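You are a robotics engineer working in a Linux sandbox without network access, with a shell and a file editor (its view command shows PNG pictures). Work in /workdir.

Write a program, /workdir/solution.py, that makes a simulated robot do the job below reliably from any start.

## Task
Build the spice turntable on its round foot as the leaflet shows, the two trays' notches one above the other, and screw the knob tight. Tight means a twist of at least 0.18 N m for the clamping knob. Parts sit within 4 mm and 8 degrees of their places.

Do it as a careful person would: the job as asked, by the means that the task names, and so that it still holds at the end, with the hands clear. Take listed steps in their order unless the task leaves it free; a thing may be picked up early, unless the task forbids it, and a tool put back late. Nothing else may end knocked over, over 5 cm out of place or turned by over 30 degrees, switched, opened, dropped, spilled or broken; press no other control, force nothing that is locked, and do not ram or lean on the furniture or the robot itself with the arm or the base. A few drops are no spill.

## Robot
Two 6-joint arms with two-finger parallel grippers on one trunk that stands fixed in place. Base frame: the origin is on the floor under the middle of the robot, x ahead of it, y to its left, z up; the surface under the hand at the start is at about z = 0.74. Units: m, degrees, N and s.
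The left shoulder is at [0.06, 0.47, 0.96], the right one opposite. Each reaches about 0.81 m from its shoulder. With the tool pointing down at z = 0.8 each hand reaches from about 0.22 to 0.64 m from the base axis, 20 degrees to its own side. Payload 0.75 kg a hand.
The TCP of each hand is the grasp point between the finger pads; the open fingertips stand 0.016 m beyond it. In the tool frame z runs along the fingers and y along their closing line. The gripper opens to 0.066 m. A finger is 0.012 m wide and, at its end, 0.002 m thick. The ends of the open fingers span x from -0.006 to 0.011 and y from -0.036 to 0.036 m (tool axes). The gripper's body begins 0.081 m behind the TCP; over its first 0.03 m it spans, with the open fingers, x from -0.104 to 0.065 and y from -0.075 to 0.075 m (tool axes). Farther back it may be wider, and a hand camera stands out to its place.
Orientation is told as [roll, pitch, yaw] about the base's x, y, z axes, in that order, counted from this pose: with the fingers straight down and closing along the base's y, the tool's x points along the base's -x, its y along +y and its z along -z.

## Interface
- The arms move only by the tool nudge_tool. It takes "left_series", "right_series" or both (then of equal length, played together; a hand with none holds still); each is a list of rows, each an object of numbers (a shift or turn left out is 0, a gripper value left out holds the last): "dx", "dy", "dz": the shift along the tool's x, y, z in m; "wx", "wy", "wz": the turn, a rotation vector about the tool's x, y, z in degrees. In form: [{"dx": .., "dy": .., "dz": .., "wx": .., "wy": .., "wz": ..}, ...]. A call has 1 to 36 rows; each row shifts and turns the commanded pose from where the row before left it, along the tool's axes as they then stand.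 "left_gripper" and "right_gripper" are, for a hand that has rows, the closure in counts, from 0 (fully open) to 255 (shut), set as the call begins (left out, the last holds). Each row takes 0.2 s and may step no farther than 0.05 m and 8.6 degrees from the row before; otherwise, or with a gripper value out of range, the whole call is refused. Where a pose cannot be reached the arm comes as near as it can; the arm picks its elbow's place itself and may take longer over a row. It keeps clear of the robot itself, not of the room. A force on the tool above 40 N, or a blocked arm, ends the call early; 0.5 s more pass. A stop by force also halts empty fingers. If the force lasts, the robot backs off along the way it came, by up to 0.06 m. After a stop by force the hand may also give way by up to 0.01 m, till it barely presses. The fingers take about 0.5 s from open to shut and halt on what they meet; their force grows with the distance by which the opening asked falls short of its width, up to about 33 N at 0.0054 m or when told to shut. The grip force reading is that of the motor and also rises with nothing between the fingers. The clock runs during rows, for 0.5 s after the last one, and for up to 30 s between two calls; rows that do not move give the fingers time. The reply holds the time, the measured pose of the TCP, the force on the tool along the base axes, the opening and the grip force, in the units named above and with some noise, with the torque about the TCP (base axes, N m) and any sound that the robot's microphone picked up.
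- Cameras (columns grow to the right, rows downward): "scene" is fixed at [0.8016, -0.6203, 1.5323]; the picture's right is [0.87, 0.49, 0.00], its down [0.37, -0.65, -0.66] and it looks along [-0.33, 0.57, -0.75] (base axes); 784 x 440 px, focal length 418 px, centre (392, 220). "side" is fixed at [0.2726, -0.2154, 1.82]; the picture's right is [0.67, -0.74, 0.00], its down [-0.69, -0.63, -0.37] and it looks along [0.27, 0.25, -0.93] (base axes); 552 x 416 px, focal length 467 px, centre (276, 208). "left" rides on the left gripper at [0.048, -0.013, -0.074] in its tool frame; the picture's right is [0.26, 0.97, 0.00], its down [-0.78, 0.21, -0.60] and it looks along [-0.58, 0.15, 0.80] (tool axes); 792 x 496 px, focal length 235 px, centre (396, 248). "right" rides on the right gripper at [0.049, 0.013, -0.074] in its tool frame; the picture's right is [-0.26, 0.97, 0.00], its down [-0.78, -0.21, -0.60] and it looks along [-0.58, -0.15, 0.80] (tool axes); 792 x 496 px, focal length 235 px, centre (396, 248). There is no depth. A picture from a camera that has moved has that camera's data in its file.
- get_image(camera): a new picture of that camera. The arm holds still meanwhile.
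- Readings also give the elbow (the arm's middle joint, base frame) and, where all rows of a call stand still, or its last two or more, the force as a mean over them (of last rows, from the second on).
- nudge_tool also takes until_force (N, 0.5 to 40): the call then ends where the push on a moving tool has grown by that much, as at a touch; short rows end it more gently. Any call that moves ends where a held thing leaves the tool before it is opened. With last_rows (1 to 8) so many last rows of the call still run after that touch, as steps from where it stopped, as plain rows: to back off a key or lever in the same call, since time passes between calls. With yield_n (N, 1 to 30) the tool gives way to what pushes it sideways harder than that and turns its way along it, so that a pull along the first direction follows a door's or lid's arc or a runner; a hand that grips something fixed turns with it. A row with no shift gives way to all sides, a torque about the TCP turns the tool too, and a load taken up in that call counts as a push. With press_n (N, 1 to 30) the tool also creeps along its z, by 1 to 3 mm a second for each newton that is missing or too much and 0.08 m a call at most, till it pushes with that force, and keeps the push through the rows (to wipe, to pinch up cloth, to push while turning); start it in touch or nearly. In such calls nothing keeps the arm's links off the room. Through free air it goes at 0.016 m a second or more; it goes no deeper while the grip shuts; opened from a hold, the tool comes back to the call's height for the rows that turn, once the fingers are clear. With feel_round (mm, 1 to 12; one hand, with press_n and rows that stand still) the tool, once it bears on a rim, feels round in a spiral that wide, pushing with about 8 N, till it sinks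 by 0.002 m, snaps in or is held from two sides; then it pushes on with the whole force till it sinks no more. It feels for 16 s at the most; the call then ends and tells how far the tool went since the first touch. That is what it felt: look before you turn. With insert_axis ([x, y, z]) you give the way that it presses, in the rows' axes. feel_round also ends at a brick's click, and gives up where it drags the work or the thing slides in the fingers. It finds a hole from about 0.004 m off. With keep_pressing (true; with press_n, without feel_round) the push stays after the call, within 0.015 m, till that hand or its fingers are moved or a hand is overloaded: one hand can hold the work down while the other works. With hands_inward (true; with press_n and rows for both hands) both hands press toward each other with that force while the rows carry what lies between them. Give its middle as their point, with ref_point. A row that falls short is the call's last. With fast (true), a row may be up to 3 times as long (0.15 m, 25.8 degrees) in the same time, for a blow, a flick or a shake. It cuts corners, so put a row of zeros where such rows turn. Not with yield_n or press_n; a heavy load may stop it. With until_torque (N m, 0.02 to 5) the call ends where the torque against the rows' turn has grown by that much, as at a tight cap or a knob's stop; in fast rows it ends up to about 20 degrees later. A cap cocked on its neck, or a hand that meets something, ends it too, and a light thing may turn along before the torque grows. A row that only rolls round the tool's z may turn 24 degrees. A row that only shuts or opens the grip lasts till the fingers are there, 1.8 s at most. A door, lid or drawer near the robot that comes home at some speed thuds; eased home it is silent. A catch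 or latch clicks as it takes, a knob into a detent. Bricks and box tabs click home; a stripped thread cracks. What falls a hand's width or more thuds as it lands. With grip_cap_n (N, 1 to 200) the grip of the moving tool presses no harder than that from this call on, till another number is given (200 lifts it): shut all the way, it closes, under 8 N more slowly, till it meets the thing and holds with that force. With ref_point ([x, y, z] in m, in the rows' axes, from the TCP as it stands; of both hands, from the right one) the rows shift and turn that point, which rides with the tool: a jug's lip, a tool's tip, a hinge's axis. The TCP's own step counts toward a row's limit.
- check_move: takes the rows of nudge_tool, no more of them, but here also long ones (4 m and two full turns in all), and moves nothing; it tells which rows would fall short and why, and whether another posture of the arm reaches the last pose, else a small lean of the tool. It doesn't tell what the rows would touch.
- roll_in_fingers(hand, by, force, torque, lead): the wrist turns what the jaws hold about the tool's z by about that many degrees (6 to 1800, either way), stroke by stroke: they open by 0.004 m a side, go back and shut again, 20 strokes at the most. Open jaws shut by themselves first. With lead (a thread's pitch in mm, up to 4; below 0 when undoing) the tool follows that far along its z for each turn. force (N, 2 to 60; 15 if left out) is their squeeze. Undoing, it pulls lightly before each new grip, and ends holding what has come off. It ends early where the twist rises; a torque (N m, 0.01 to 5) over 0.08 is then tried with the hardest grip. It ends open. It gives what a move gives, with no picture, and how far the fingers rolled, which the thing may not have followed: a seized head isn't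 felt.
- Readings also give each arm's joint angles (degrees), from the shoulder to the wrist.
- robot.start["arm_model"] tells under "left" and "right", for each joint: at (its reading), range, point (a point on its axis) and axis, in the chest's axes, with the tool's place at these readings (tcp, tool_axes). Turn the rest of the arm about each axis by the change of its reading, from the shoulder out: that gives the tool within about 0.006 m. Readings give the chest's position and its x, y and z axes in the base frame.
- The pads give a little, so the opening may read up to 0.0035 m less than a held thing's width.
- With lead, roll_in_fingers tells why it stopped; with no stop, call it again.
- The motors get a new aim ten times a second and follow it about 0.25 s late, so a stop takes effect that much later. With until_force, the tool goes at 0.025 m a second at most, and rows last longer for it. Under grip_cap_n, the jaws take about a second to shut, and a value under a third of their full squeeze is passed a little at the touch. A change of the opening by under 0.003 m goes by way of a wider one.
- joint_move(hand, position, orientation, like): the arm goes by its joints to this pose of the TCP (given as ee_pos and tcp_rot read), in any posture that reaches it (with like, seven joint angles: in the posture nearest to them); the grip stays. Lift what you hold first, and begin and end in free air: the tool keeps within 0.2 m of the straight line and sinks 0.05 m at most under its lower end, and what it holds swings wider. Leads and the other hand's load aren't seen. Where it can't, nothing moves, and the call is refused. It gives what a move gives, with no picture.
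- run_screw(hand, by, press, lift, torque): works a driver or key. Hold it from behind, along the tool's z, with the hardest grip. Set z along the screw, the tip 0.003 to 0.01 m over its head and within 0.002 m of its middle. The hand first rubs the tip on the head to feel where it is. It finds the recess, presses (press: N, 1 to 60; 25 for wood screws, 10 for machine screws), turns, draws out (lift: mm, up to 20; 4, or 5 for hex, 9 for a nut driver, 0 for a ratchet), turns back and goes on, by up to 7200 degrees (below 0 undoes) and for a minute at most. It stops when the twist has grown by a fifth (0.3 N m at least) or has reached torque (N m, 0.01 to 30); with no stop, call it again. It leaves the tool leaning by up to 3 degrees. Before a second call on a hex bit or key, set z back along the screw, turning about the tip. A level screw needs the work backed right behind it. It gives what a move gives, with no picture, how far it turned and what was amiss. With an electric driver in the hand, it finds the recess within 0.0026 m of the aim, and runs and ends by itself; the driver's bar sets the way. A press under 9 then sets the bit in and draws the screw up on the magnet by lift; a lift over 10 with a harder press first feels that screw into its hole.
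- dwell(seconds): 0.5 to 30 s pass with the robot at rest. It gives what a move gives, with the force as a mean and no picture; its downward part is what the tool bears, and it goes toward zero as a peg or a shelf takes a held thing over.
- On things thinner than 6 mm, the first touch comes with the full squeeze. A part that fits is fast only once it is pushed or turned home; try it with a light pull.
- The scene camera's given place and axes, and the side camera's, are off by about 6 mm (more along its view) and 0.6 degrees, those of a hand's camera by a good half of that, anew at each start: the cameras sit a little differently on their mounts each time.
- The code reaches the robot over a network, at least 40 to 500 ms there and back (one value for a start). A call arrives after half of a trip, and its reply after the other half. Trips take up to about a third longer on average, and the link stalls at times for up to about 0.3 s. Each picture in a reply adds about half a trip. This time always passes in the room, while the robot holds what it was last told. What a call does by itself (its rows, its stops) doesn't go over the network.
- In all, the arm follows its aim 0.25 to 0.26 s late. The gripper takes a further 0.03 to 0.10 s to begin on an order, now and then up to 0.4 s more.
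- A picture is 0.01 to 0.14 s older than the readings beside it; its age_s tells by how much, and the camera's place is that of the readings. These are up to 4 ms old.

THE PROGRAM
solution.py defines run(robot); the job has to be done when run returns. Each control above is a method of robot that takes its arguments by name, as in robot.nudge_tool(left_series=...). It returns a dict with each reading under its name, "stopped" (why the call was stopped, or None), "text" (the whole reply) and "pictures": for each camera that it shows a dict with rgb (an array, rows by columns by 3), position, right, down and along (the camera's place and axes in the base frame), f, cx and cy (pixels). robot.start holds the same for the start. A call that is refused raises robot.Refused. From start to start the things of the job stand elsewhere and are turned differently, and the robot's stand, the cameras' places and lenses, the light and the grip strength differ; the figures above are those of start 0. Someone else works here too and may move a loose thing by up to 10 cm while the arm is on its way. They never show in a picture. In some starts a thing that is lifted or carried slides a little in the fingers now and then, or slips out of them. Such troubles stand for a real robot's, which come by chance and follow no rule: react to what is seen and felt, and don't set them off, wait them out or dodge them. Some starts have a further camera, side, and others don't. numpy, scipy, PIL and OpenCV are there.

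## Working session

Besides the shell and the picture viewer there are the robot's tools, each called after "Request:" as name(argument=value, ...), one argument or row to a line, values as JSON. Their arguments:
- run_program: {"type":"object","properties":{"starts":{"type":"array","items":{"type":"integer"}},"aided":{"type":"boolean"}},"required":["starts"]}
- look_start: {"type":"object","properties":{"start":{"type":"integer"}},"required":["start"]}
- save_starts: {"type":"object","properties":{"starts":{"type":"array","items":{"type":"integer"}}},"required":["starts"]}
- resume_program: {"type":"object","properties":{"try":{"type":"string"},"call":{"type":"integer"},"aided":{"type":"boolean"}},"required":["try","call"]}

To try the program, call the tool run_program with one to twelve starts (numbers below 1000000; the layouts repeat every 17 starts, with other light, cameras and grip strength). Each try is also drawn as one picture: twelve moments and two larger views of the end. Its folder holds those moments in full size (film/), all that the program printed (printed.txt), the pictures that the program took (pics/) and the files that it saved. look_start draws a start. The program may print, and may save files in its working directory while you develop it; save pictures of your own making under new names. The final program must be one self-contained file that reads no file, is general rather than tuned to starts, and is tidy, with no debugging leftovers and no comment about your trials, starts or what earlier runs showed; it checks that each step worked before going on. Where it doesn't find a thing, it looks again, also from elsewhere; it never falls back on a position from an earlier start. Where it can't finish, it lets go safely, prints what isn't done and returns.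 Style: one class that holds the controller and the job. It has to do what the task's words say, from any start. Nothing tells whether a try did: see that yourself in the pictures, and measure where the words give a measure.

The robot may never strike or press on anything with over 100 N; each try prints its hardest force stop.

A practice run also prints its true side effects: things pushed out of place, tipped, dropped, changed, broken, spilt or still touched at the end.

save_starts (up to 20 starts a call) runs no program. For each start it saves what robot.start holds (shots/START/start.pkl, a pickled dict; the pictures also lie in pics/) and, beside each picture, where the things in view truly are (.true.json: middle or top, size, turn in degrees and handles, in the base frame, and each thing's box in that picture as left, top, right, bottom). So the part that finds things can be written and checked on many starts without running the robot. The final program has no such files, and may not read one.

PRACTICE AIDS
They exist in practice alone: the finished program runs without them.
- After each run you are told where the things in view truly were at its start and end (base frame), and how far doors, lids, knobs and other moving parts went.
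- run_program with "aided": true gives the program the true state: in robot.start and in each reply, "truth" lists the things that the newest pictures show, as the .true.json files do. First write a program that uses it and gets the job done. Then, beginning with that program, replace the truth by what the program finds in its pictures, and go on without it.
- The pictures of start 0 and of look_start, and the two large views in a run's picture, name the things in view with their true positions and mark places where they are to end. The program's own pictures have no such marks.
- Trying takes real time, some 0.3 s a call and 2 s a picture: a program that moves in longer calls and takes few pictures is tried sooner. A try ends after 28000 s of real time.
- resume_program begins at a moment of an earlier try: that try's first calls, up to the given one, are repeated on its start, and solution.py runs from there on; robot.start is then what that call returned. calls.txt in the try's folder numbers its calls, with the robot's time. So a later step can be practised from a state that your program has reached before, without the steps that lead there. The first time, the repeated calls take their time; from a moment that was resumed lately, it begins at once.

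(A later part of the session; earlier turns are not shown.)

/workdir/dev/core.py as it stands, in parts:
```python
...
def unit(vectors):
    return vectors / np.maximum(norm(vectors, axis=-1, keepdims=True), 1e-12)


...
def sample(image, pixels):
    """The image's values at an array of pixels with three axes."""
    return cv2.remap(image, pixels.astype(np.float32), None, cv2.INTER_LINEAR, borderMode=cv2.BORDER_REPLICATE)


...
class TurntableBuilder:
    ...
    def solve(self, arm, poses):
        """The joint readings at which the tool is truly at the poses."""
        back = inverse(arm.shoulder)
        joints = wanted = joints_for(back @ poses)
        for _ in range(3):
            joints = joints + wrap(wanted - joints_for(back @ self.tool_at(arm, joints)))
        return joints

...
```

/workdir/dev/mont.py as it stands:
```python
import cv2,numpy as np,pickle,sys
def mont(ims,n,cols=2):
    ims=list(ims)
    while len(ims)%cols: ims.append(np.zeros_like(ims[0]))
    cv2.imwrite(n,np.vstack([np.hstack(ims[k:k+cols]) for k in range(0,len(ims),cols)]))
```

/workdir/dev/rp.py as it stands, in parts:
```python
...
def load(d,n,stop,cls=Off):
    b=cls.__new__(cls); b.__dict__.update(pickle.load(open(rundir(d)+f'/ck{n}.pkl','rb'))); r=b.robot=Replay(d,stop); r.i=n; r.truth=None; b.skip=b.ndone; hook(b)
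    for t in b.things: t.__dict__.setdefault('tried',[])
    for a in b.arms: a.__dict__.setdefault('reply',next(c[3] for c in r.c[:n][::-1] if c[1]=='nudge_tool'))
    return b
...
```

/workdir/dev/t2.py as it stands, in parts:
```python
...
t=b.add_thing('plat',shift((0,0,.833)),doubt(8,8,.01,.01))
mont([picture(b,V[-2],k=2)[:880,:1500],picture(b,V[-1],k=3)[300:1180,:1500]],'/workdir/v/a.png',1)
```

Request:
run_program(
  starts=[209,211,212,213,214,215,216,222,225,227],
)

```text
start 209: the program ran to its end; ended at 971 s after 677 calls; force stops 0; side effects: none; picture: runs/052_start209/film.png
truly, at the start (base frame, m): turntable foot middle [0.563, 0.04, 0.763], turned -50.0 degrees; ball bearing middle [0.373, 0.285, 0.76], turned 73.0 degrees; turntable pole middle [0.565, -0.098, 0.867], turned -134.0 degrees; tray support middle [0.47, 0.234, 0.765], turned 101.0 degrees; tray divider middle [0.42, 0.418, 0.771], turned -3.0 degrees; tray divider middle [0.422, 0.473, 0.771], turned -3.0 degrees; turntable tray middle [0.583, 0.386, 0.765], turned -93.0 degrees; spacer tube middle [0.558, 0.241, 0.782], turned -165.0 degrees; tray support middle [0.385, 0.029, 0.753], turned 134.0 degrees; tray divider middle [0.43, -0.285, 0.771], turned 0.0 degrees; tray divider middle [0.43, -0.34, 0.771], turned 0.0 degrees; turntable tray middle [0.595, -0.26, 0.765], turned -180.0 degrees; top collar middle [0.343, -0.196, 0.748], turned 80.0 degrees; clamping knob middle [0.416, 0.145, 0.752], turned 176.0 degrees; parts board middle [0.545, -0.225, 0.764], turned -90.0 degrees; parts board middle [0.532, 0.353, 0.754], turned -93.0 degrees
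truly, at the end (base frame, m): turntable foot middle [0.299, 0.018, 0.763], turned -33.0 degrees; ball bearing middle [0.299, 0.019, 0.788], turned 92.0 degrees; turntable pole middle [0.3, 0.018, 0.877], turned 126.0 degrees; tray support middle [0.3, 0.018, 0.815], turned 128.0 degrees; tray divider middle [0.345, 0.056, 0.961], turned 39.0 degrees; tray divider middle [0.262, 0.065, 0.961], turned -51.0 degrees; turntable tray middle [0.3, 0.018, 0.841], turned -51.0 degrees; spacer tube middle [0.299, 0.018, 0.882], turned 38.0 degrees; tray support middle [0.3, 0.018, 0.925], turned 128.0 degrees; tray divider middle [0.347, 0.057, 0.851], turned -141.0 degrees; tray divider middle [0.262, 0.065, 0.851], turned -51.0 degrees; turntable tray middle [0.299, 0.018, 0.951], turned -51.0 degrees; top collar middle [0.3, 0.018, 0.97], turned -53.0 degrees; clamping knob middle [0.3, 0.018, 0.99], turned -16.0 degrees; parts board middle [0.532, 0.355, 0.754], turned -93.0 degrees; parts board middle [0.545, -0.225, 0.764], turned -90.0 degrees
Done: calibration
Done: foot
Done: bearing
Done: pole
Done: lower support
Done: lower tray
Done: first divider
Done: second divider
Done: tube
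Done: upper support
Done: upper tray
Done: third divider
Trouble: the left arm does not reach
Trouble: the right arm has fallen short
Done: fourth divider
Done: collar
Done: turning the notch to a hand
Done: knob
Done: tightening the knob
Done: straightening the pole

start 211: the program ran to its end; ended at 1036 s after 766 calls; force stops 0; side effects: none; picture: runs/052_start211/film.png
truly, at the start (base frame, m): turntable foot middle [0.661, 0.06, 0.763], turned 43.0 degrees; ball bearing middle [0.603, 0.217, 0.76], turned -121.0 degrees; turntable pole middle [0.488, -0.133, 0.867], turned -162.0 degrees; tray support middle [0.383, 0.202, 0.753], turned -51.0 degrees; tray divider middle [0.48, 0.405, 0.771], turned 0.0 degrees; tray divider middle [0.48, 0.46, 0.771], turned 0.0 degrees; turntable tray middle [0.645, 0.38, 0.765], turned -90.0 degrees; spacer tube middle [0.677, 0.213, 0.782], turned -160.0 degrees; tray support middle [0.402, -0.173, 0.753], turned 173.0 degrees; tray divider middle [0.48, -0.285, 0.771], turned 0.0 degrees; tray divider middle [0.48, -0.34, 0.771], turned 0.0 degrees; turntable tray middle [0.668, -0.371, 0.766], turned 74.0 degrees; top collar middle [0.419, -0.054, 0.748], turned -10.0 degrees; clamping knob middle [0.435, 0.006, 0.752], turned 71.0 degrees; parts board middle [0.595, 0.345, 0.754], turned -90.0 degrees; parts board middle [0.595, -0.225, 0.764], turned -90.0 degrees
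truly, at the end (base frame, m): turntable foot middle [0.3, 0.026, 0.763], turned 53.0 degrees; ball bearing middle [0.3, 0.027, 0.788], turned 147.0 degrees; turntable pole middle [0.3, 0.027, 0.877], turned 117.0 degrees; tray support middle [0.3, 0.027, 0.815], turned -151.0 degrees; tray divider middle [0.353, 0.058, 0.851], turned -150.0 degrees; tray divider middle [0.352, 0.058, 0.961], turned -149.0 degrees; turntable tray middle [0.3, 0.027, 0.951], turned -59.0 degrees; spacer tube middle [0.3, 0.027, 0.882], turned 29.0 degrees; tray support middle [0.3, 0.027, 0.925], turned -61.0 degrees; tray divider middle [0.272, 0.076, 0.851], turned -60.0 degrees; tray divider middle [0.269, 0.079, 0.961], turned -59.0 degrees; turntable tray middle [0.3, 0.027, 0.841], turned -60.0 degrees; top collar middle [0.3, 0.027, 0.97], turned -63.0 degrees; clamping knob middle [0.3, 0.027, 0.99], turned -9.0 degrees; parts board middle [0.594, 0.349, 0.754], turned -90.0 degrees; parts board middle [0.595, -0.225, 0.764], turned -90.0 degrees
Done: calibration
Trouble: the left arm was stopped in row 4 (left hand): the held thing left the tool; the commanded pose is now the measured one
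Done: foot
Done: bearing
Done: pole
Done: lower support
Done: lower tray
Done: first divider
Done: second divider
Done: tube
Trouble: the support is not seen in the hand
Trouble: the right arm was stopped in row 1 (right hand): the held thing left the tool; the commanded pose is now the measured one
Done: upper support
Done: upper tray
Done: third divider
Done: fourth divider
Done: collar
Done: turning the notch to a hand
Done: knob
Done: tightening the knob
Done: straightening the pole

start 212: the program ran to its end; ended at 895 s after 655 calls; force stops 0; side effects: none; picture: runs/052_start212/film.png
truly, at the start (base frame, m): turntable foot middle [0.398, 0.026, 0.763], turned 14.0 degrees; ball bearing middle [0.431, 0.18, 0.76], turned -3.0 degrees; turntable pole middle [0.622, 0.055, 0.855], turned 35.0 degrees; tray support middle [0.375, 0.282, 0.753], turned 79.0 degrees; tray divider middle [0.48, 0.355, 0.771], turned 0.0 degrees; tray divider middle [0.48, 0.41, 0.771], turned 0.0 degrees; turntable tray middle [0.645, 0.33, 0.765], turned -90.0 degrees; spacer tube middle [0.502, 0.206, 0.782], turned -177.0 degrees; tray support middle [0.536, -0.132, 0.765], turned 117.0 degrees; tray divider middle [0.48, -0.335, 0.771], turned 0.0 degrees; tray divider middle [0.48, -0.39, 0.771], turned 0.0 degrees; turntable tray middle [0.694, -0.339, 0.765], turned -179.0 degrees; top collar middle [0.65, -0.134, 0.76], turned 25.0 degrees; clamping knob middle [0.387, -0.154, 0.752], turned 118.0 degrees; parts board middle [0.595, 0.295, 0.754], turned -90.0 degrees; parts board middle [0.595, -0.275, 0.764], turned -90.0 degrees
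truly, at the end (base frame, m): turntable foot middle [0.305, -0.025, 0.763], turned 11.0 degrees; ball bearing middle [0.304, -0.025, 0.788], turned -77.0 degrees; turntable pole middle [0.305, -0.025, 0.877], turned 92.0 degrees; tray support middle [0.305, -0.025, 0.925], turned 94.0 degrees; tray divider middle [0.245, -0.028, 0.851], turned 3.0 degrees; tray divider middle [0.309, -0.085, 0.851], turned 94.0 degrees; turntable tray middle [0.305, -0.025, 0.951], turned 95.0 degrees; spacer tube middle [0.305, -0.025, 0.882], turned -177.0 degrees; tray support middle [0.305, -0.025, 0.815], turned -86.0 degrees; tray divider middle [0.246, -0.03, 0.961], turned -175.0 degrees; tray divider middle [0.31, -0.082, 0.961], turned -85.0 degrees; turntable tray middle [0.305, -0.025, 0.841], turned 94.0 degrees; top collar middle [0.304, -0.025, 0.97], turned -178.0 degrees; clamping knob middle [0.305, -0.025, 0.99], turned -54.0 degrees; parts board middle [0.593, 0.295, 0.754], turned -90.0 degrees; parts board middle [0.595, -0.276, 0.764], turned -90.0 degrees
Done: calibration
Done: foot
Done: bearing
Done: pole
Done: lower support
Done: lower tray
Done: first divider
Done: second divider
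Trouble: the tube has slipped out
Trouble: the left arm was stopped in row 1 (left hand): the held thing left the tool; the commanded pose is now the measured one
Done: tube
Done: upper support
Done: upper tray
Done: third divider
Done: fourth divider
Done: collar
Done: turning the notch to a hand
Done: knob
Trouble: the right arm has no clear way
Trouble: the right arm does not reach
Trouble: the right arm has fallen short
Done: tightening the knob
Done: straightening the pole

start 213: the program ran to its end; ended at 951 s after 676 calls; force stops 0; side effects: none; picture: runs/052_start213/film.png
truly, at the start (base frame, m): turntable foot middle [0.608, 0.041, 0.763], turned -131.0 degrees; ball bearing middle [0.403, 0.062, 0.748], turned 75.0 degrees; turntable pole middle [0.641, -0.1, 0.867], turned -29.0 degrees; tray support middle [0.383, 0.24, 0.753], turned -102.0 degrees; tray divider middle [0.471, 0.399, 0.771], turned 0.0 degrees; tray divider middle [0.472, 0.454, 0.771], turned 0.0 degrees; turntable tray middle [0.703, 0.469, 0.765], turned 76.0 degrees; spacer tube middle [0.461, 0.194, 0.782], turned -104.0 degrees; tray support middle [0.404, -0.194, 0.76], turned -129.0 degrees; tray divider middle [0.48, -0.285, 0.771], turned 0.0 degrees; tray divider middle [0.48, -0.34, 0.771], turned 0.0 degrees; turntable tray middle [0.678, -0.296, 0.765], turned 162.0 degrees; top collar middle [0.488, -0.397, 0.748], turned -71.0 degrees; clamping knob middle [0.5, -0.108, 0.764], turned -126.0 degrees; parts board middle [0.595, -0.225, 0.764], turned -90.0 degrees
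truly, at the end (base frame, m): turntable foot middle [0.303, -0.04, 0.763], turned -115.0 degrees; ball bearing middle [0.303, -0.04, 0.788], turned -116.0 degrees; turntable pole middle [0.303, -0.039, 0.877], turned 70.0 degrees; tray support middle [0.303, -0.039, 0.925], turned 162.0 degrees; tray divider middle [0.247, -0.023, 0.961], turned -16.0 degrees; tray divider middle [0.286, -0.097, 0.961], turned 73.0 degrees; turntable tray middle [0.303, -0.039, 0.841], turned 73.0 degrees; spacer tube middle [0.303, -0.039, 0.882], turned -18.0 degrees; tray support middle [0.303, -0.04, 0.815], turned 163.0 degrees; tray divider middle [0.245, -0.022, 0.851], turned -17.0 degrees; tray divider middle [0.285, -0.098, 0.851], turned 73.0 degrees; turntable tray middle [0.303, -0.039, 0.951], turned 74.0 degrees; top collar middle [0.303, -0.04, 0.97], turned -111.0 degrees; clamping knob middle [0.303, -0.039, 0.99], turned -172.0 degrees; parts board middle [0.586, 0.338, 0.754], turned -90.0 degrees; parts board middle [0.595, -0.228, 0.764], turned -89.0 degrees
Done: calibration
Done: foot
Done: bearing
Done: pole
Done: lower support
Done: lower tray
Done: first divider
Done: second divider
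Done: tube
Done: upper support
Done: upper tray
Done: third divider
Done: fourth divider
Done: collar
Done: turning the notch to a hand
Done: knob
Done: tightening the knob
Done: straightening the pole

start 214: the program ran to its end; ended at 1151 s after 731 calls; force stops 0; side effects: none; picture: runs/052_start214/film.png
truly, at the start (base frame, m): turntable foot middle [0.556, 0.049, 0.763], turned 119.0 degrees; ball bearing middle [0.575, 0.259, 0.76], turned -164.0 degrees; turntable pole middle [0.406, -0.046, 0.855], turned 155.0 degrees; tray support middle [0.329, 0.313, 0.753], turned 177.0 degrees; tray divider middle [0.43, 0.405, 0.771], turned 0.0 degrees; tray divider middle [0.43, 0.46, 0.771], turned 0.0 degrees; turntable tray middle [0.629, 0.452, 0.765], turned -106.0 degrees; spacer tube middle [0.692, 0.231, 0.782], turned 95.0 degrees; tray support middle [0.328, -0.041, 0.753], turned 35.0 degrees; tray divider middle [0.43, -0.285, 0.771], turned 0.0 degrees; tray divider middle [0.43, -0.34, 0.771], turned 0.0 degrees; turntable tray middle [0.595, -0.26, 0.765], turned 180.0 degrees; top collar middle [0.422, -0.241, 0.76], turned 54.0 degrees; clamping knob middle [0.329, -0.273, 0.752], turned 35.0 degrees; parts board middle [0.545, -0.225, 0.764], turned -90.0 degrees; parts board middle [0.545, 0.345, 0.754], turned -90.0 degrees
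truly, at the end (base frame, m): turntable foot middle [0.304, 0.06, 0.763], turned 117.0 degrees; ball bearing middle [0.304, 0.061, 0.788], turned -80.0 degrees; turntable pole middle [0.304, 0.06, 0.877], turned 118.0 degrees; tray support middle [0.304, 0.061, 0.815], turned -150.0 degrees; tray divider middle [0.355, 0.092, 0.961], turned -148.0 degrees; tray divider middle [0.272, 0.112, 0.961], turned 122.0 degrees; turntable tray middle [0.304, 0.06, 0.841], turned -59.0 degrees; spacer tube middle [0.304, 0.06, 0.882], turned -150.0 degrees; tray support middle [0.304, 0.06, 0.925], turned 121.0 degrees; tray divider middle [0.356, 0.092, 0.851], turned -149.0 degrees; tray divider middle [0.273, 0.113, 0.851], turned -59.0 degrees; turntable tray middle [0.304, 0.06, 0.951], turned -58.0 degrees; top collar middle [0.304, 0.061, 0.97], turned -151.0 degrees; clamping knob middle [0.304, 0.06, 0.99], turned -112.0 degrees; parts board middle [0.545, 0.345, 0.754], turned -90.0 degrees; parts board middle [0.545, -0.225, 0.764], turned -90.0 degrees
Done: calibration
Done: foot
Trouble: the bearing has not gone in
Done: bearing
Done: pole
Done: lower support
Done: lower tray
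Done: first divider
Done: second divider
Done: tube
Done: upper support
Done: upper tray
Done: third divider
Done: fourth divider
Done: collar
Done: turning the notch to a hand
Done: knob
Done: tightening the knob
Done: straightening the pole

start 215: the program ran to its end; ended at 1100 s after 703 calls; force stops 0; side effects: none; picture: runs/052_start215/film.png
truly, at the start (base frame, m): turntable foot middle [0.579, 0.031, 0.763], turned -90.0 degrees; ball bearing middle [0.432, 0.093, 0.748], turned -33.0 degrees; turntable pole middle [0.731, 0.156, 0.855], turned 80.0 degrees; tray support middle [0.462, 0.286, 0.765], turned -10.0 degrees; tray divider middle [0.48, 0.405, 0.771], turned 0.0 degrees; tray divider middle [0.48, 0.46, 0.771], turned 0.0 degrees; turntable tray middle [0.709, 0.427, 0.765], turned -73.0 degrees; spacer tube middle [0.567, 0.157, 0.754], turned 0.0 degrees; tray support middle [0.536, -0.1, 0.765], turned 123.0 degrees; tray divider middle [0.48, -0.285, 0.771], turned 0.0 degrees; tray divider middle [0.48, -0.34, 0.771], turned 0.0 degrees; turntable tray middle [0.718, -0.28, 0.765], turned -178.0 degrees; top collar middle [0.403, -0.165, 0.748], turned -157.0 degrees; clamping knob middle [0.373, -0.107, 0.752], turned -177.0 degrees; parts board middle [0.595, -0.225, 0.764], turned -90.0 degrees
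truly, at the end (base frame, m): turntable foot middle [0.307, -0.033, 0.763], turned -95.0 degrees; ball bearing middle [0.306, -0.033, 0.788], turned 131.0 degrees; turntable pole middle [0.306, -0.032, 0.877], turned -124.0 degrees; tray support middle [0.306, -0.032, 0.925], turned 147.0 degrees; tray divider middle [0.276, -0.083, 0.961], turned -121.0 degrees; tray divider middle [0.257, -0.002, 0.961], turned -31.0 degrees; turntable tray middle [0.306, -0.032, 0.951], turned 59.0 degrees; spacer tube middle [0.306, -0.032, 0.882], turned 147.0 degrees; tray support middle [0.306, -0.033, 0.815], turned 57.0 degrees; tray divider middle [0.256, 0.0, 0.851], turned -33.0 degrees; tray divider middle [0.274, -0.082, 0.851], turned 57.0 degrees; turntable tray middle [0.306, -0.032, 0.841], turned 57.0 degrees; top collar middle [0.306, -0.033, 0.97], turned 146.0 degrees; clamping knob middle [0.306, -0.032, 0.99], turned 144.0 degrees; parts board middle [0.595, 0.345, 0.754], turned -90.0 degrees; parts board middle [0.595, -0.226, 0.764], turned -90.0 degrees
Done: calibration
Done: foot
Done: bearing
Done: pole
Done: lower support
Done: lower tray
Done: first divider
Done: second divider
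Done: tube
Done: upper support
Done: upper tray
Trouble: the left arm does not reach
Done: third divider
Done: fourth divider
Done: collar
Done: turning the notch to a hand
Done: knob
Done: tightening the knob
Done: straightening the pole

start 216: the program ran to its end; ended at 899 s after 640 calls; force stops 0; side effects: none; picture: runs/052_start216/film.png
truly, at the start (base frame, m): turntable foot middle [0.62, 0.079, 0.763], turned -47.0 degrees; ball bearing middle [0.434, 0.025, 0.748], turned 91.0 degrees; turntable pole middle [0.477, -0.048, 0.855], turned -115.0 degrees; tray support middle [0.372, 0.23, 0.753], turned -115.0 degrees; tray divider middle [0.477, 0.408, 0.771], turned 0.0 degrees; tray divider middle [0.477, 0.463, 0.771], turned 0.0 degrees; turntable tray middle [0.642, 0.384, 0.765], turned -90.0 degrees; spacer tube middle [0.793, 0.309, 0.77], turned -57.0 degrees; tray support middle [0.375, -0.247, 0.753], turned 172.0 degrees; tray divider middle [0.48, -0.285, 0.771], turned 0.0 degrees; tray divider middle [0.48, -0.34, 0.771], turned 0.0 degrees; turntable tray middle [0.645, -0.26, 0.765], turned 180.0 degrees; top collar middle [0.403, -0.347, 0.748], turned 114.0 degrees; clamping knob middle [0.662, -0.061, 0.754], turned -178.0 degrees; parts board middle [0.592, 0.349, 0.754], turned -90.0 degrees
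truly, at the end (base frame, m): turntable foot middle [0.306, 0.02, 0.763], turned -55.0 degrees; ball bearing middle [0.306, 0.02, 0.788], turned 139.0 degrees; turntable pole middle [0.306, 0.02, 0.877], turned 126.0 degrees; tray support middle [0.306, 0.02, 0.815], turned -53.0 degrees; tray divider middle [0.352, 0.059, 0.961], turned 40.0 degrees; tray divider middle [0.267, 0.066, 0.961], turned 130.0 degrees; turntable tray middle [0.306, 0.02, 0.841], turned -51.0 degrees; spacer tube middle [0.306, 0.02, 0.882], turned 37.0 degrees; tray support middle [0.306, 0.02, 0.925], turned 128.0 degrees; tray divider middle [0.354, 0.059, 0.851], turned -141.0 degrees; tray divider middle [0.269, 0.066, 0.851], turned -52.0 degrees; turntable tray middle [0.306, 0.02, 0.951], turned -50.0 degrees; top collar middle [0.306, 0.02, 0.97], turned 37.0 degrees; clamping knob middle [0.306, 0.02, 0.99], turned -165.0 degrees; parts board middle [0.592, 0.349, 0.754], turned -90.0 degrees; parts board middle [0.595, -0.225, 0.764], turned -90.0 degrees
Done: calibration
Done: foot
Done: bearing
Done: pole
Done: lower support
Done: lower tray
Done: first divider
Done: second divider
Done: tube
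Done: upper support
Done: upper tray
Done: third divider
Done: fourth divider
Done: collar
Done: turning the notch to a hand
Done: knob
Done: tightening the knob
Done: straightening the pole

start 222: the program ran to its end; ended at 1470 s after 1002 calls; force stops 0; side effects: none; picture: runs/052_start222/film.png
truly, at the start (base frame, m): turntable foot middle [0.552, 0.083, 0.763], turned 155.0 degrees; ball bearing middle [0.339, 0.049, 0.748], turned 129.0 degrees; turntable pole middle [0.602, -0.083, 0.867], turned -58.0 degrees; tray support middle [0.358, 0.137, 0.753], turned -141.0 degrees; tray divider middle [0.426, 0.412, 0.771], turned 1.0 degrees; tray divider middle [0.425, 0.467, 0.771], turned 1.0 degrees; turntable tray middle [0.592, 0.391, 0.765], turned -89.0 degrees; spacer tube middle [0.428, 0.248, 0.782], turned 100.0 degrees; tray support middle [0.67, -0.157, 0.765], turned -72.0 degrees; tray divider middle [0.43, -0.285, 0.771], turned 0.0 degrees; tray divider middle [0.43, -0.34, 0.771], turned 0.0 degrees; turntable tray middle [0.673, -0.352, 0.765], turned -15.0 degrees; top collar middle [0.42, -0.008, 0.748], turned -18.0 degrees; clamping knob middle [0.511, -0.062, 0.757], turned -130.0 degrees; parts board middle [0.543, 0.355, 0.754], turned -89.0 degrees; parts board middle [0.545, -0.225, 0.764], turned -90.0 degrees
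truly, at the end (base frame, m): turntable foot middle [0.304, -0.03, 0.763], turned 156.0 degrees; ball bearing middle [0.303, -0.03, 0.788], turned -51.0 degrees; turntable pole middle [0.303, -0.03, 0.877], turned 99.0 degrees; tray support middle [0.303, -0.03, 0.815], turned -170.0 degrees; tray divider middle [0.316, -0.089, 0.961], turned 102.0 degrees; tray divider middle [0.243, -0.042, 0.851], turned 11.0 degrees; turntable tray middle [0.303, -0.03, 0.951], turned 102.0 degrees; spacer tube middle [0.303, -0.03, 0.882], turned -170.0 degrees; tray support middle [0.303, -0.03, 0.925], turned 11.0 degrees; tray divider middle [0.315, -0.09, 0.851], turned 101.0 degrees; tray divider middle [0.244, -0.043, 0.961], turned -168.0 degrees; turntable tray middle [0.303, -0.03, 0.841], turned 101.0 degrees; top collar middle [0.303, -0.03, 0.97], turned 98.0 degrees; clamping knob middle [0.303, -0.03, 0.99], turned -149.0 degrees; parts board middle [0.543, 0.356, 0.754], turned -89.0 degrees; parts board middle [0.545, -0.225, 0.764], turned -90.0 degrees
Done: calibration
Trouble: the foot has not come to its site
Done: foot
Done: bearing
Done: pole
Done: lower support
Done: lower tray
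Trouble: the divider has not gone in
Done: first divider
Done: second divider
Done: tube
Done: upper support
Done: upper tray
Trouble: the right arm was stopped in row 10 (right hand): the held thing left the tool; the commanded pose is now the measured one
Done: third divider
Trouble: the left arm was stopped in row 10 (left hand): the held thing left the tool; the commanded pose is now the measured one
Trouble: the divider is not where it was
Trouble: the fingers missed the divider
Done: fourth divider
Trouble: the collar has slipped out
Trouble: the right arm was stopped in row 1 (right hand): the held thing left the tool; the commanded pose is now the measured one
Done: collar
Done: turning the notch to a hand
Done: knob
Done: tightening the knob
Done: straightening the pole

start 225: the program ran to its end; ended at 1108 s after 717 calls; force stops 0; side effects: none; picture: runs/052_start225/film.png
truly, at the start (base frame, m): turntable foot middle [0.618, 0.066, 0.763], turned 46.0 degrees; ball bearing middle [0.465, 0.01, 0.748], turned -135.0 degrees; turntable pole middle [0.596, -0.092, 0.867], turned 83.0 degrees; tray support middle [0.384, 0.2, 0.753], turned -55.0 degrees; tray divider middle [0.48, 0.405, 0.771], turned 0.0 degrees; tray divider middle [0.48, 0.46, 0.771], turned 0.0 degrees; turntable tray middle [0.645, 0.38, 0.765], turned -90.0 degrees; spacer tube middle [0.449, 0.364, 0.782], turned -158.0 degrees; tray support middle [0.429, 0.085, 0.753], turned 92.0 degrees; tray divider middle [0.477, -0.279, 0.771], turned 3.0 degrees; tray divider middle [0.479, -0.334, 0.771], turned 3.0 degrees; turntable tray middle [0.64, -0.246, 0.765], turned -177.0 degrees; top collar middle [0.374, -0.28, 0.748], turned 80.0 degrees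; clamping knob middle [0.422, -0.416, 0.752], turned 1.0 degrees; parts board middle [0.589, -0.213, 0.764], turned -87.0 degrees; parts board middle [0.595, 0.345, 0.754], turned -90.0 degrees
truly, at the end (base frame, m): turntable foot middle [0.301, -0.034, 0.763], turned 54.0 degrees; ball bearing middle [0.301, -0.035, 0.788], turned 81.0 degrees; turntable pole middle [0.3, -0.034, 0.877], turned -168.0 degrees; tray support middle [0.301, -0.035, 0.815], turned -78.0 degrees; tray divider middle [0.241, -0.051, 0.961], turned -165.0 degrees; tray divider middle [0.316, -0.092, 0.961], turned -75.0 degrees; turntable tray middle [0.301, -0.034, 0.841], turned 102.0 degrees; spacer tube middle [0.3, -0.035, 0.882], turned -168.0 degrees; tray support middle [0.3, -0.034, 0.925], turned -165.0 degrees; tray divider middle [0.242, -0.047, 0.851], turned 12.0 degrees; tray divider middle [0.313, -0.093, 0.851], turned 102.0 degrees; turntable tray middle [0.3, -0.034, 0.951], turned 105.0 degrees; top collar middle [0.3, -0.035, 0.97], turned -165.0 degrees; clamping knob middle [0.3, -0.035, 0.99], turned 157.0 degrees; parts board middle [0.595, 0.345, 0.754], turned -90.0 degrees; parts board middle [0.589, -0.213, 0.764], turned -87.0 degrees
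Done: calibration
Trouble: the foot is not where it was
Done: foot
Trouble: the bearing has not gone in
Done: bearing
Done: pole
Done: lower support
Done: lower tray
Done: first divider
Done: second divider
Done: tube
Done: upper support
Done: upper tray
Done: third divider
Done: fourth divider
Done: collar
Done: turning the notch to a hand
Done: knob
Done: tightening the knob
Done: straightening the pole

start 227: the program ran to its end; ended at 1016 s after 637 calls; force stops 0; side effects: none; picture: runs/052_start227/film.png
truly, at the start (base frame, m): turntable foot middle [0.438, 0.046, 0.763], turned -21.0 degrees; ball bearing middle [0.487, 0.224, 0.76], turned -9.0 degrees; turntable pole middle [0.539, -0.139, 0.867], turned -9.0 degrees; tray support middle [0.667, 0.13, 0.753], turned 11.0 degrees; tray divider middle [0.437, 0.393, 0.771], turned 4.0 degrees; tray divider middle [0.432, 0.448, 0.771], turned 4.0 degrees; turntable tray middle [0.648, 0.447, 0.765], turned -62.0 degrees; spacer tube middle [0.662, 0.22, 0.782], turned -114.0 degrees; tray support middle [0.59, -0.035, 0.753], turned 90.0 degrees; tray divider middle [0.48, -0.285, 0.771], turned 0.0 degrees; tray divider middle [0.48, -0.34, 0.771], turned 0.0 degrees; turntable tray middle [0.721, -0.315, 0.765], turned -165.0 degrees; top collar middle [0.392, -0.311, 0.748], turned 52.0 degrees; clamping knob middle [0.61, -0.123, 0.764], turned -77.0 degrees; parts board middle [0.595, -0.225, 0.764], turned -90.0 degrees; parts board middle [0.556, 0.342, 0.754], turned -86.0 degrees
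truly, at the end (base frame, m): turntable foot middle [0.296, -0.04, 0.763], turned -16.0 degrees; turntable pole middle [0.296, -0.039, 0.877], turned -28.0 degrees; tray divider middle [0.272, -0.091, 0.961], turned -114.0 degrees; tray divider middle [0.241, -0.015, 0.961], turned -24.0 degrees; turntable tray middle [0.295, -0.04, 0.841], turned 62.0 degrees; spacer tube middle [0.295, -0.039, 0.882], turned 153.0 degrees; tray divider middle [0.242, -0.011, 0.851], turned -28.0 degrees; tray divider middle [0.268, -0.092, 0.851], turned 62.0 degrees; turntable tray middle [0.296, -0.039, 0.951], turned 66.0 degrees; top collar middle [0.296, -0.039, 0.97], turned 154.0 degrees; clamping knob middle [0.296, -0.039, 0.99], turned -85.0 degrees; parts board middle [0.556, 0.342, 0.754], turned -86.0 degrees; parts board middle [0.595, -0.225, 0.764], turned -90.0 degrees
Done: calibration
Trouble: the foot is not where it was
Done: foot
Done: bearing
Done: pole
Done: lower support
Done: lower tray
Done: first divider
Done: second divider
Done: tube
Done: upper support
Done: upper tray
Done: third divider
Done: fourth divider
Done: collar
Done: turning the notch to a hand
Done: knob
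Done: tightening the knob
Done: straightening the pole
```

```bash
cd /workdir; grep -n -A10 "^def draw_knob" src/20_shapes.py; cd dev; cat > leaf.py <<'E'
import json,glob,numpy as np
out=[]
for f in glob.glob('/workdir/runs/00[2-6]*/pics/*_[lr]*.json'):
    if 'true' in f: continue
    p=json.load(open(f)); out.append((p['position'][0]+.1*p['along'][0],f[14:],p['position'],p['along']))
for o in sorted(out)[::-1][:12]: print(o[1:])
E
python3 leaf.py; ls /workdir/pics | head
```

```text
150:def draw_knob():
151-    profile = [(0, 0), (10.8, 0), (10.8, 7.8), (20.6, 7.8), (20.6, 21.6), (17.1, 21.6), (17.1, 24), (0, 24)]
152-    return make_shape([lathe(profile)], rings=[(-20.8, 20.8, 7.8, 24), (-11, 11, 0, 8)])
153-
154-
155-def draw_foot():
156-    profile = [(0, 0), (69.6, 0), (69.6, 11.3), (29, 16.2), (29, 46),
157-               (22.4, 46), (22.4, 40.2), (10.2, 40.2), (10.2, 15), (0, 15)]
158-    return make_shape([lathe(profile, 64)], rings=[(-70, 70, 0, 13), (-50, 50, 0, 16), (-29, 29, 0, 46)])
159-
160-
('003_start0/pics/007_left.json', [0.6704, 0.2308, 0.9215], [0.9803, -0.1975, 0.0025])
('003_start0/pics/004_left.json', [0.6664, 0.2318, 0.9959], [0.977, -0.1913, 0.0945])
('003_start0/pics/009_left.json', [0.6602, 0.2172, 0.8739], [0.9796, -0.1886, -0.0698])
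('003_start0/pics/011_left.json', [0.6382, 0.1756, 0.9547], [0.9994, -0.0217, -0.0252])
('003_start0/pics/014_left.json', [0.638, 0.1718, 0.8961], [0.9972, -0.0175, -0.0731])
('003_start0/pics/002_left.json', [0.6301, 0.245, 1.0387], [0.9781, -0.1895, -0.0864])
('003_start0/pics/023_right.json', [0.6258, -0.1347, 0.9247], [0.982, 0.1885, -0.0022])
('003_start0/pics/026_right.json', [0.6207, -0.1351, 0.8714], [0.9791, 0.182, -0.0909])
('003_start0/pics/021_right.json', [0.6208, -0.1391, 0.9938], [0.9774, 0.1927, 0.0869])
('004_start0/pics/012_left.json', [0.6017, 0.4061, 0.849], [0.9085, 0.0708, -0.4119])
('003_start0/pics/030_right.json', [0.5842, -0.089, 0.8891], [0.9963, 0.0181, -0.0838])
('003_start0/pics/028_right.json', [0.5834, -0.0953, 0.9511], [0.9994, 0.0232, -0.0276])
```

```bash
cd /workdir/dev; python3 - <<'E'
import cv2
from mont import mont
mont([cv2.imread(f'/workdir/runs/003_start0/pics/{f}.png')[::-1,::-1].copy() for f in ('009_left','026_right')],'/workdir/v/m.jpg',2)
E
```

```text
(no output)
```

View /workdir/v/m.jpg

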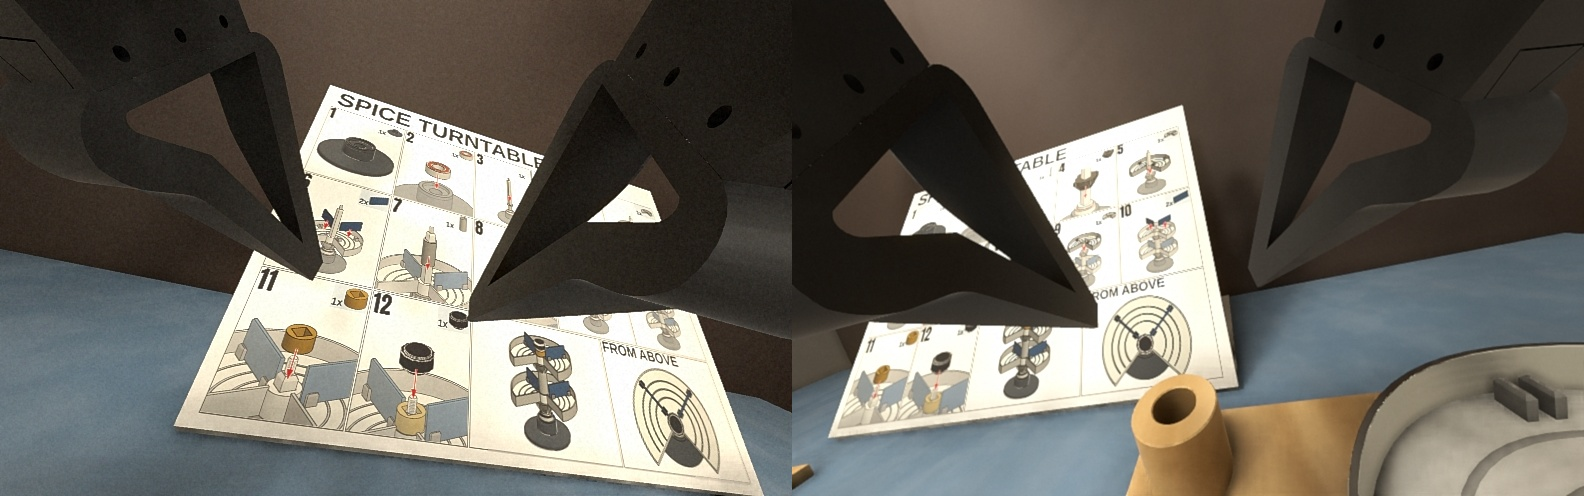

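```bash
cd /workdir/dev; cat > leaf2.py <<'E'
from kit import *
f='/workdir/runs/003_start0/pics/009_left'; im=cv2.imread(f+'.png'); p=json.load(open(f+'.json'))
K=np.array([[p['f'],0,p['cx']-.5],[0,p['f'],p['cy']-.5],[0,0,1]])
# sheet edges as seen in the turned picture -> vanishing directions
T=lambda u,v: np.linalg.solve(K,[791-u,495-v,1])
g=cv2.GaussianBlur(im.astype('f4'),(0,0),.7).mean(2)
def edge(a,b):
    a=np.array([791-a[0],495-a[1]],float); b=np.array([791-b[0],495-b[1]],float); n=unit(b-a)[::-1]*(1,-1); s=np.arange(-4,4.01,.1)
    P=np.linspace(a,b,40); pr=sample(g,P[:,None]+s[:,None]*n); d=np.abs(np.gradient(cv2.GaussianBlur(pr,(11,1),4),axis=1)); Q=P+s[d.argmax(1),None]*n
    R=np.linalg.solve(K,np.c_[Q,np.ones(40)].T).T; return np.linalg.svd(R)[2][2]
top=edge((340,88),(530,148)); bot=edge((190,434),(700,493)); left=edge((178,420),(255,250))
ex=unit(np.cross(top,bot)); ey=unit(np.cross(left,ex)); o=T(175,428)
ex*=np.sign(ex@(T(700,490)-o)); ey*=np.sign(ey@(T(175,428)-T(330,86)))
def panel(u,v,w,h,k):
    n=np.cross(ex,ey); r=T(u,v); c=r*(n@o)/(n@r)
    U,V=np.meshgrid(np.arange(w)-w/2,np.arange(h)-h/2); X3=c+(U[...,None]*ex+V[...,None]*ey)/p['f']/k
    return cv2.remap(im,((X3/X3[...,2:])@K.T)[...,:2].astype('f4'),None,cv2.INTER_LANCZOS4)
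a=panel(350,385,1700,850,5); cv2.imwrite('/workdir/v/a.png',a); cv2.imwrite('/workdir/v/m.jpg',a)
E
python3 leaf2.py
```

```text
(no output)
```

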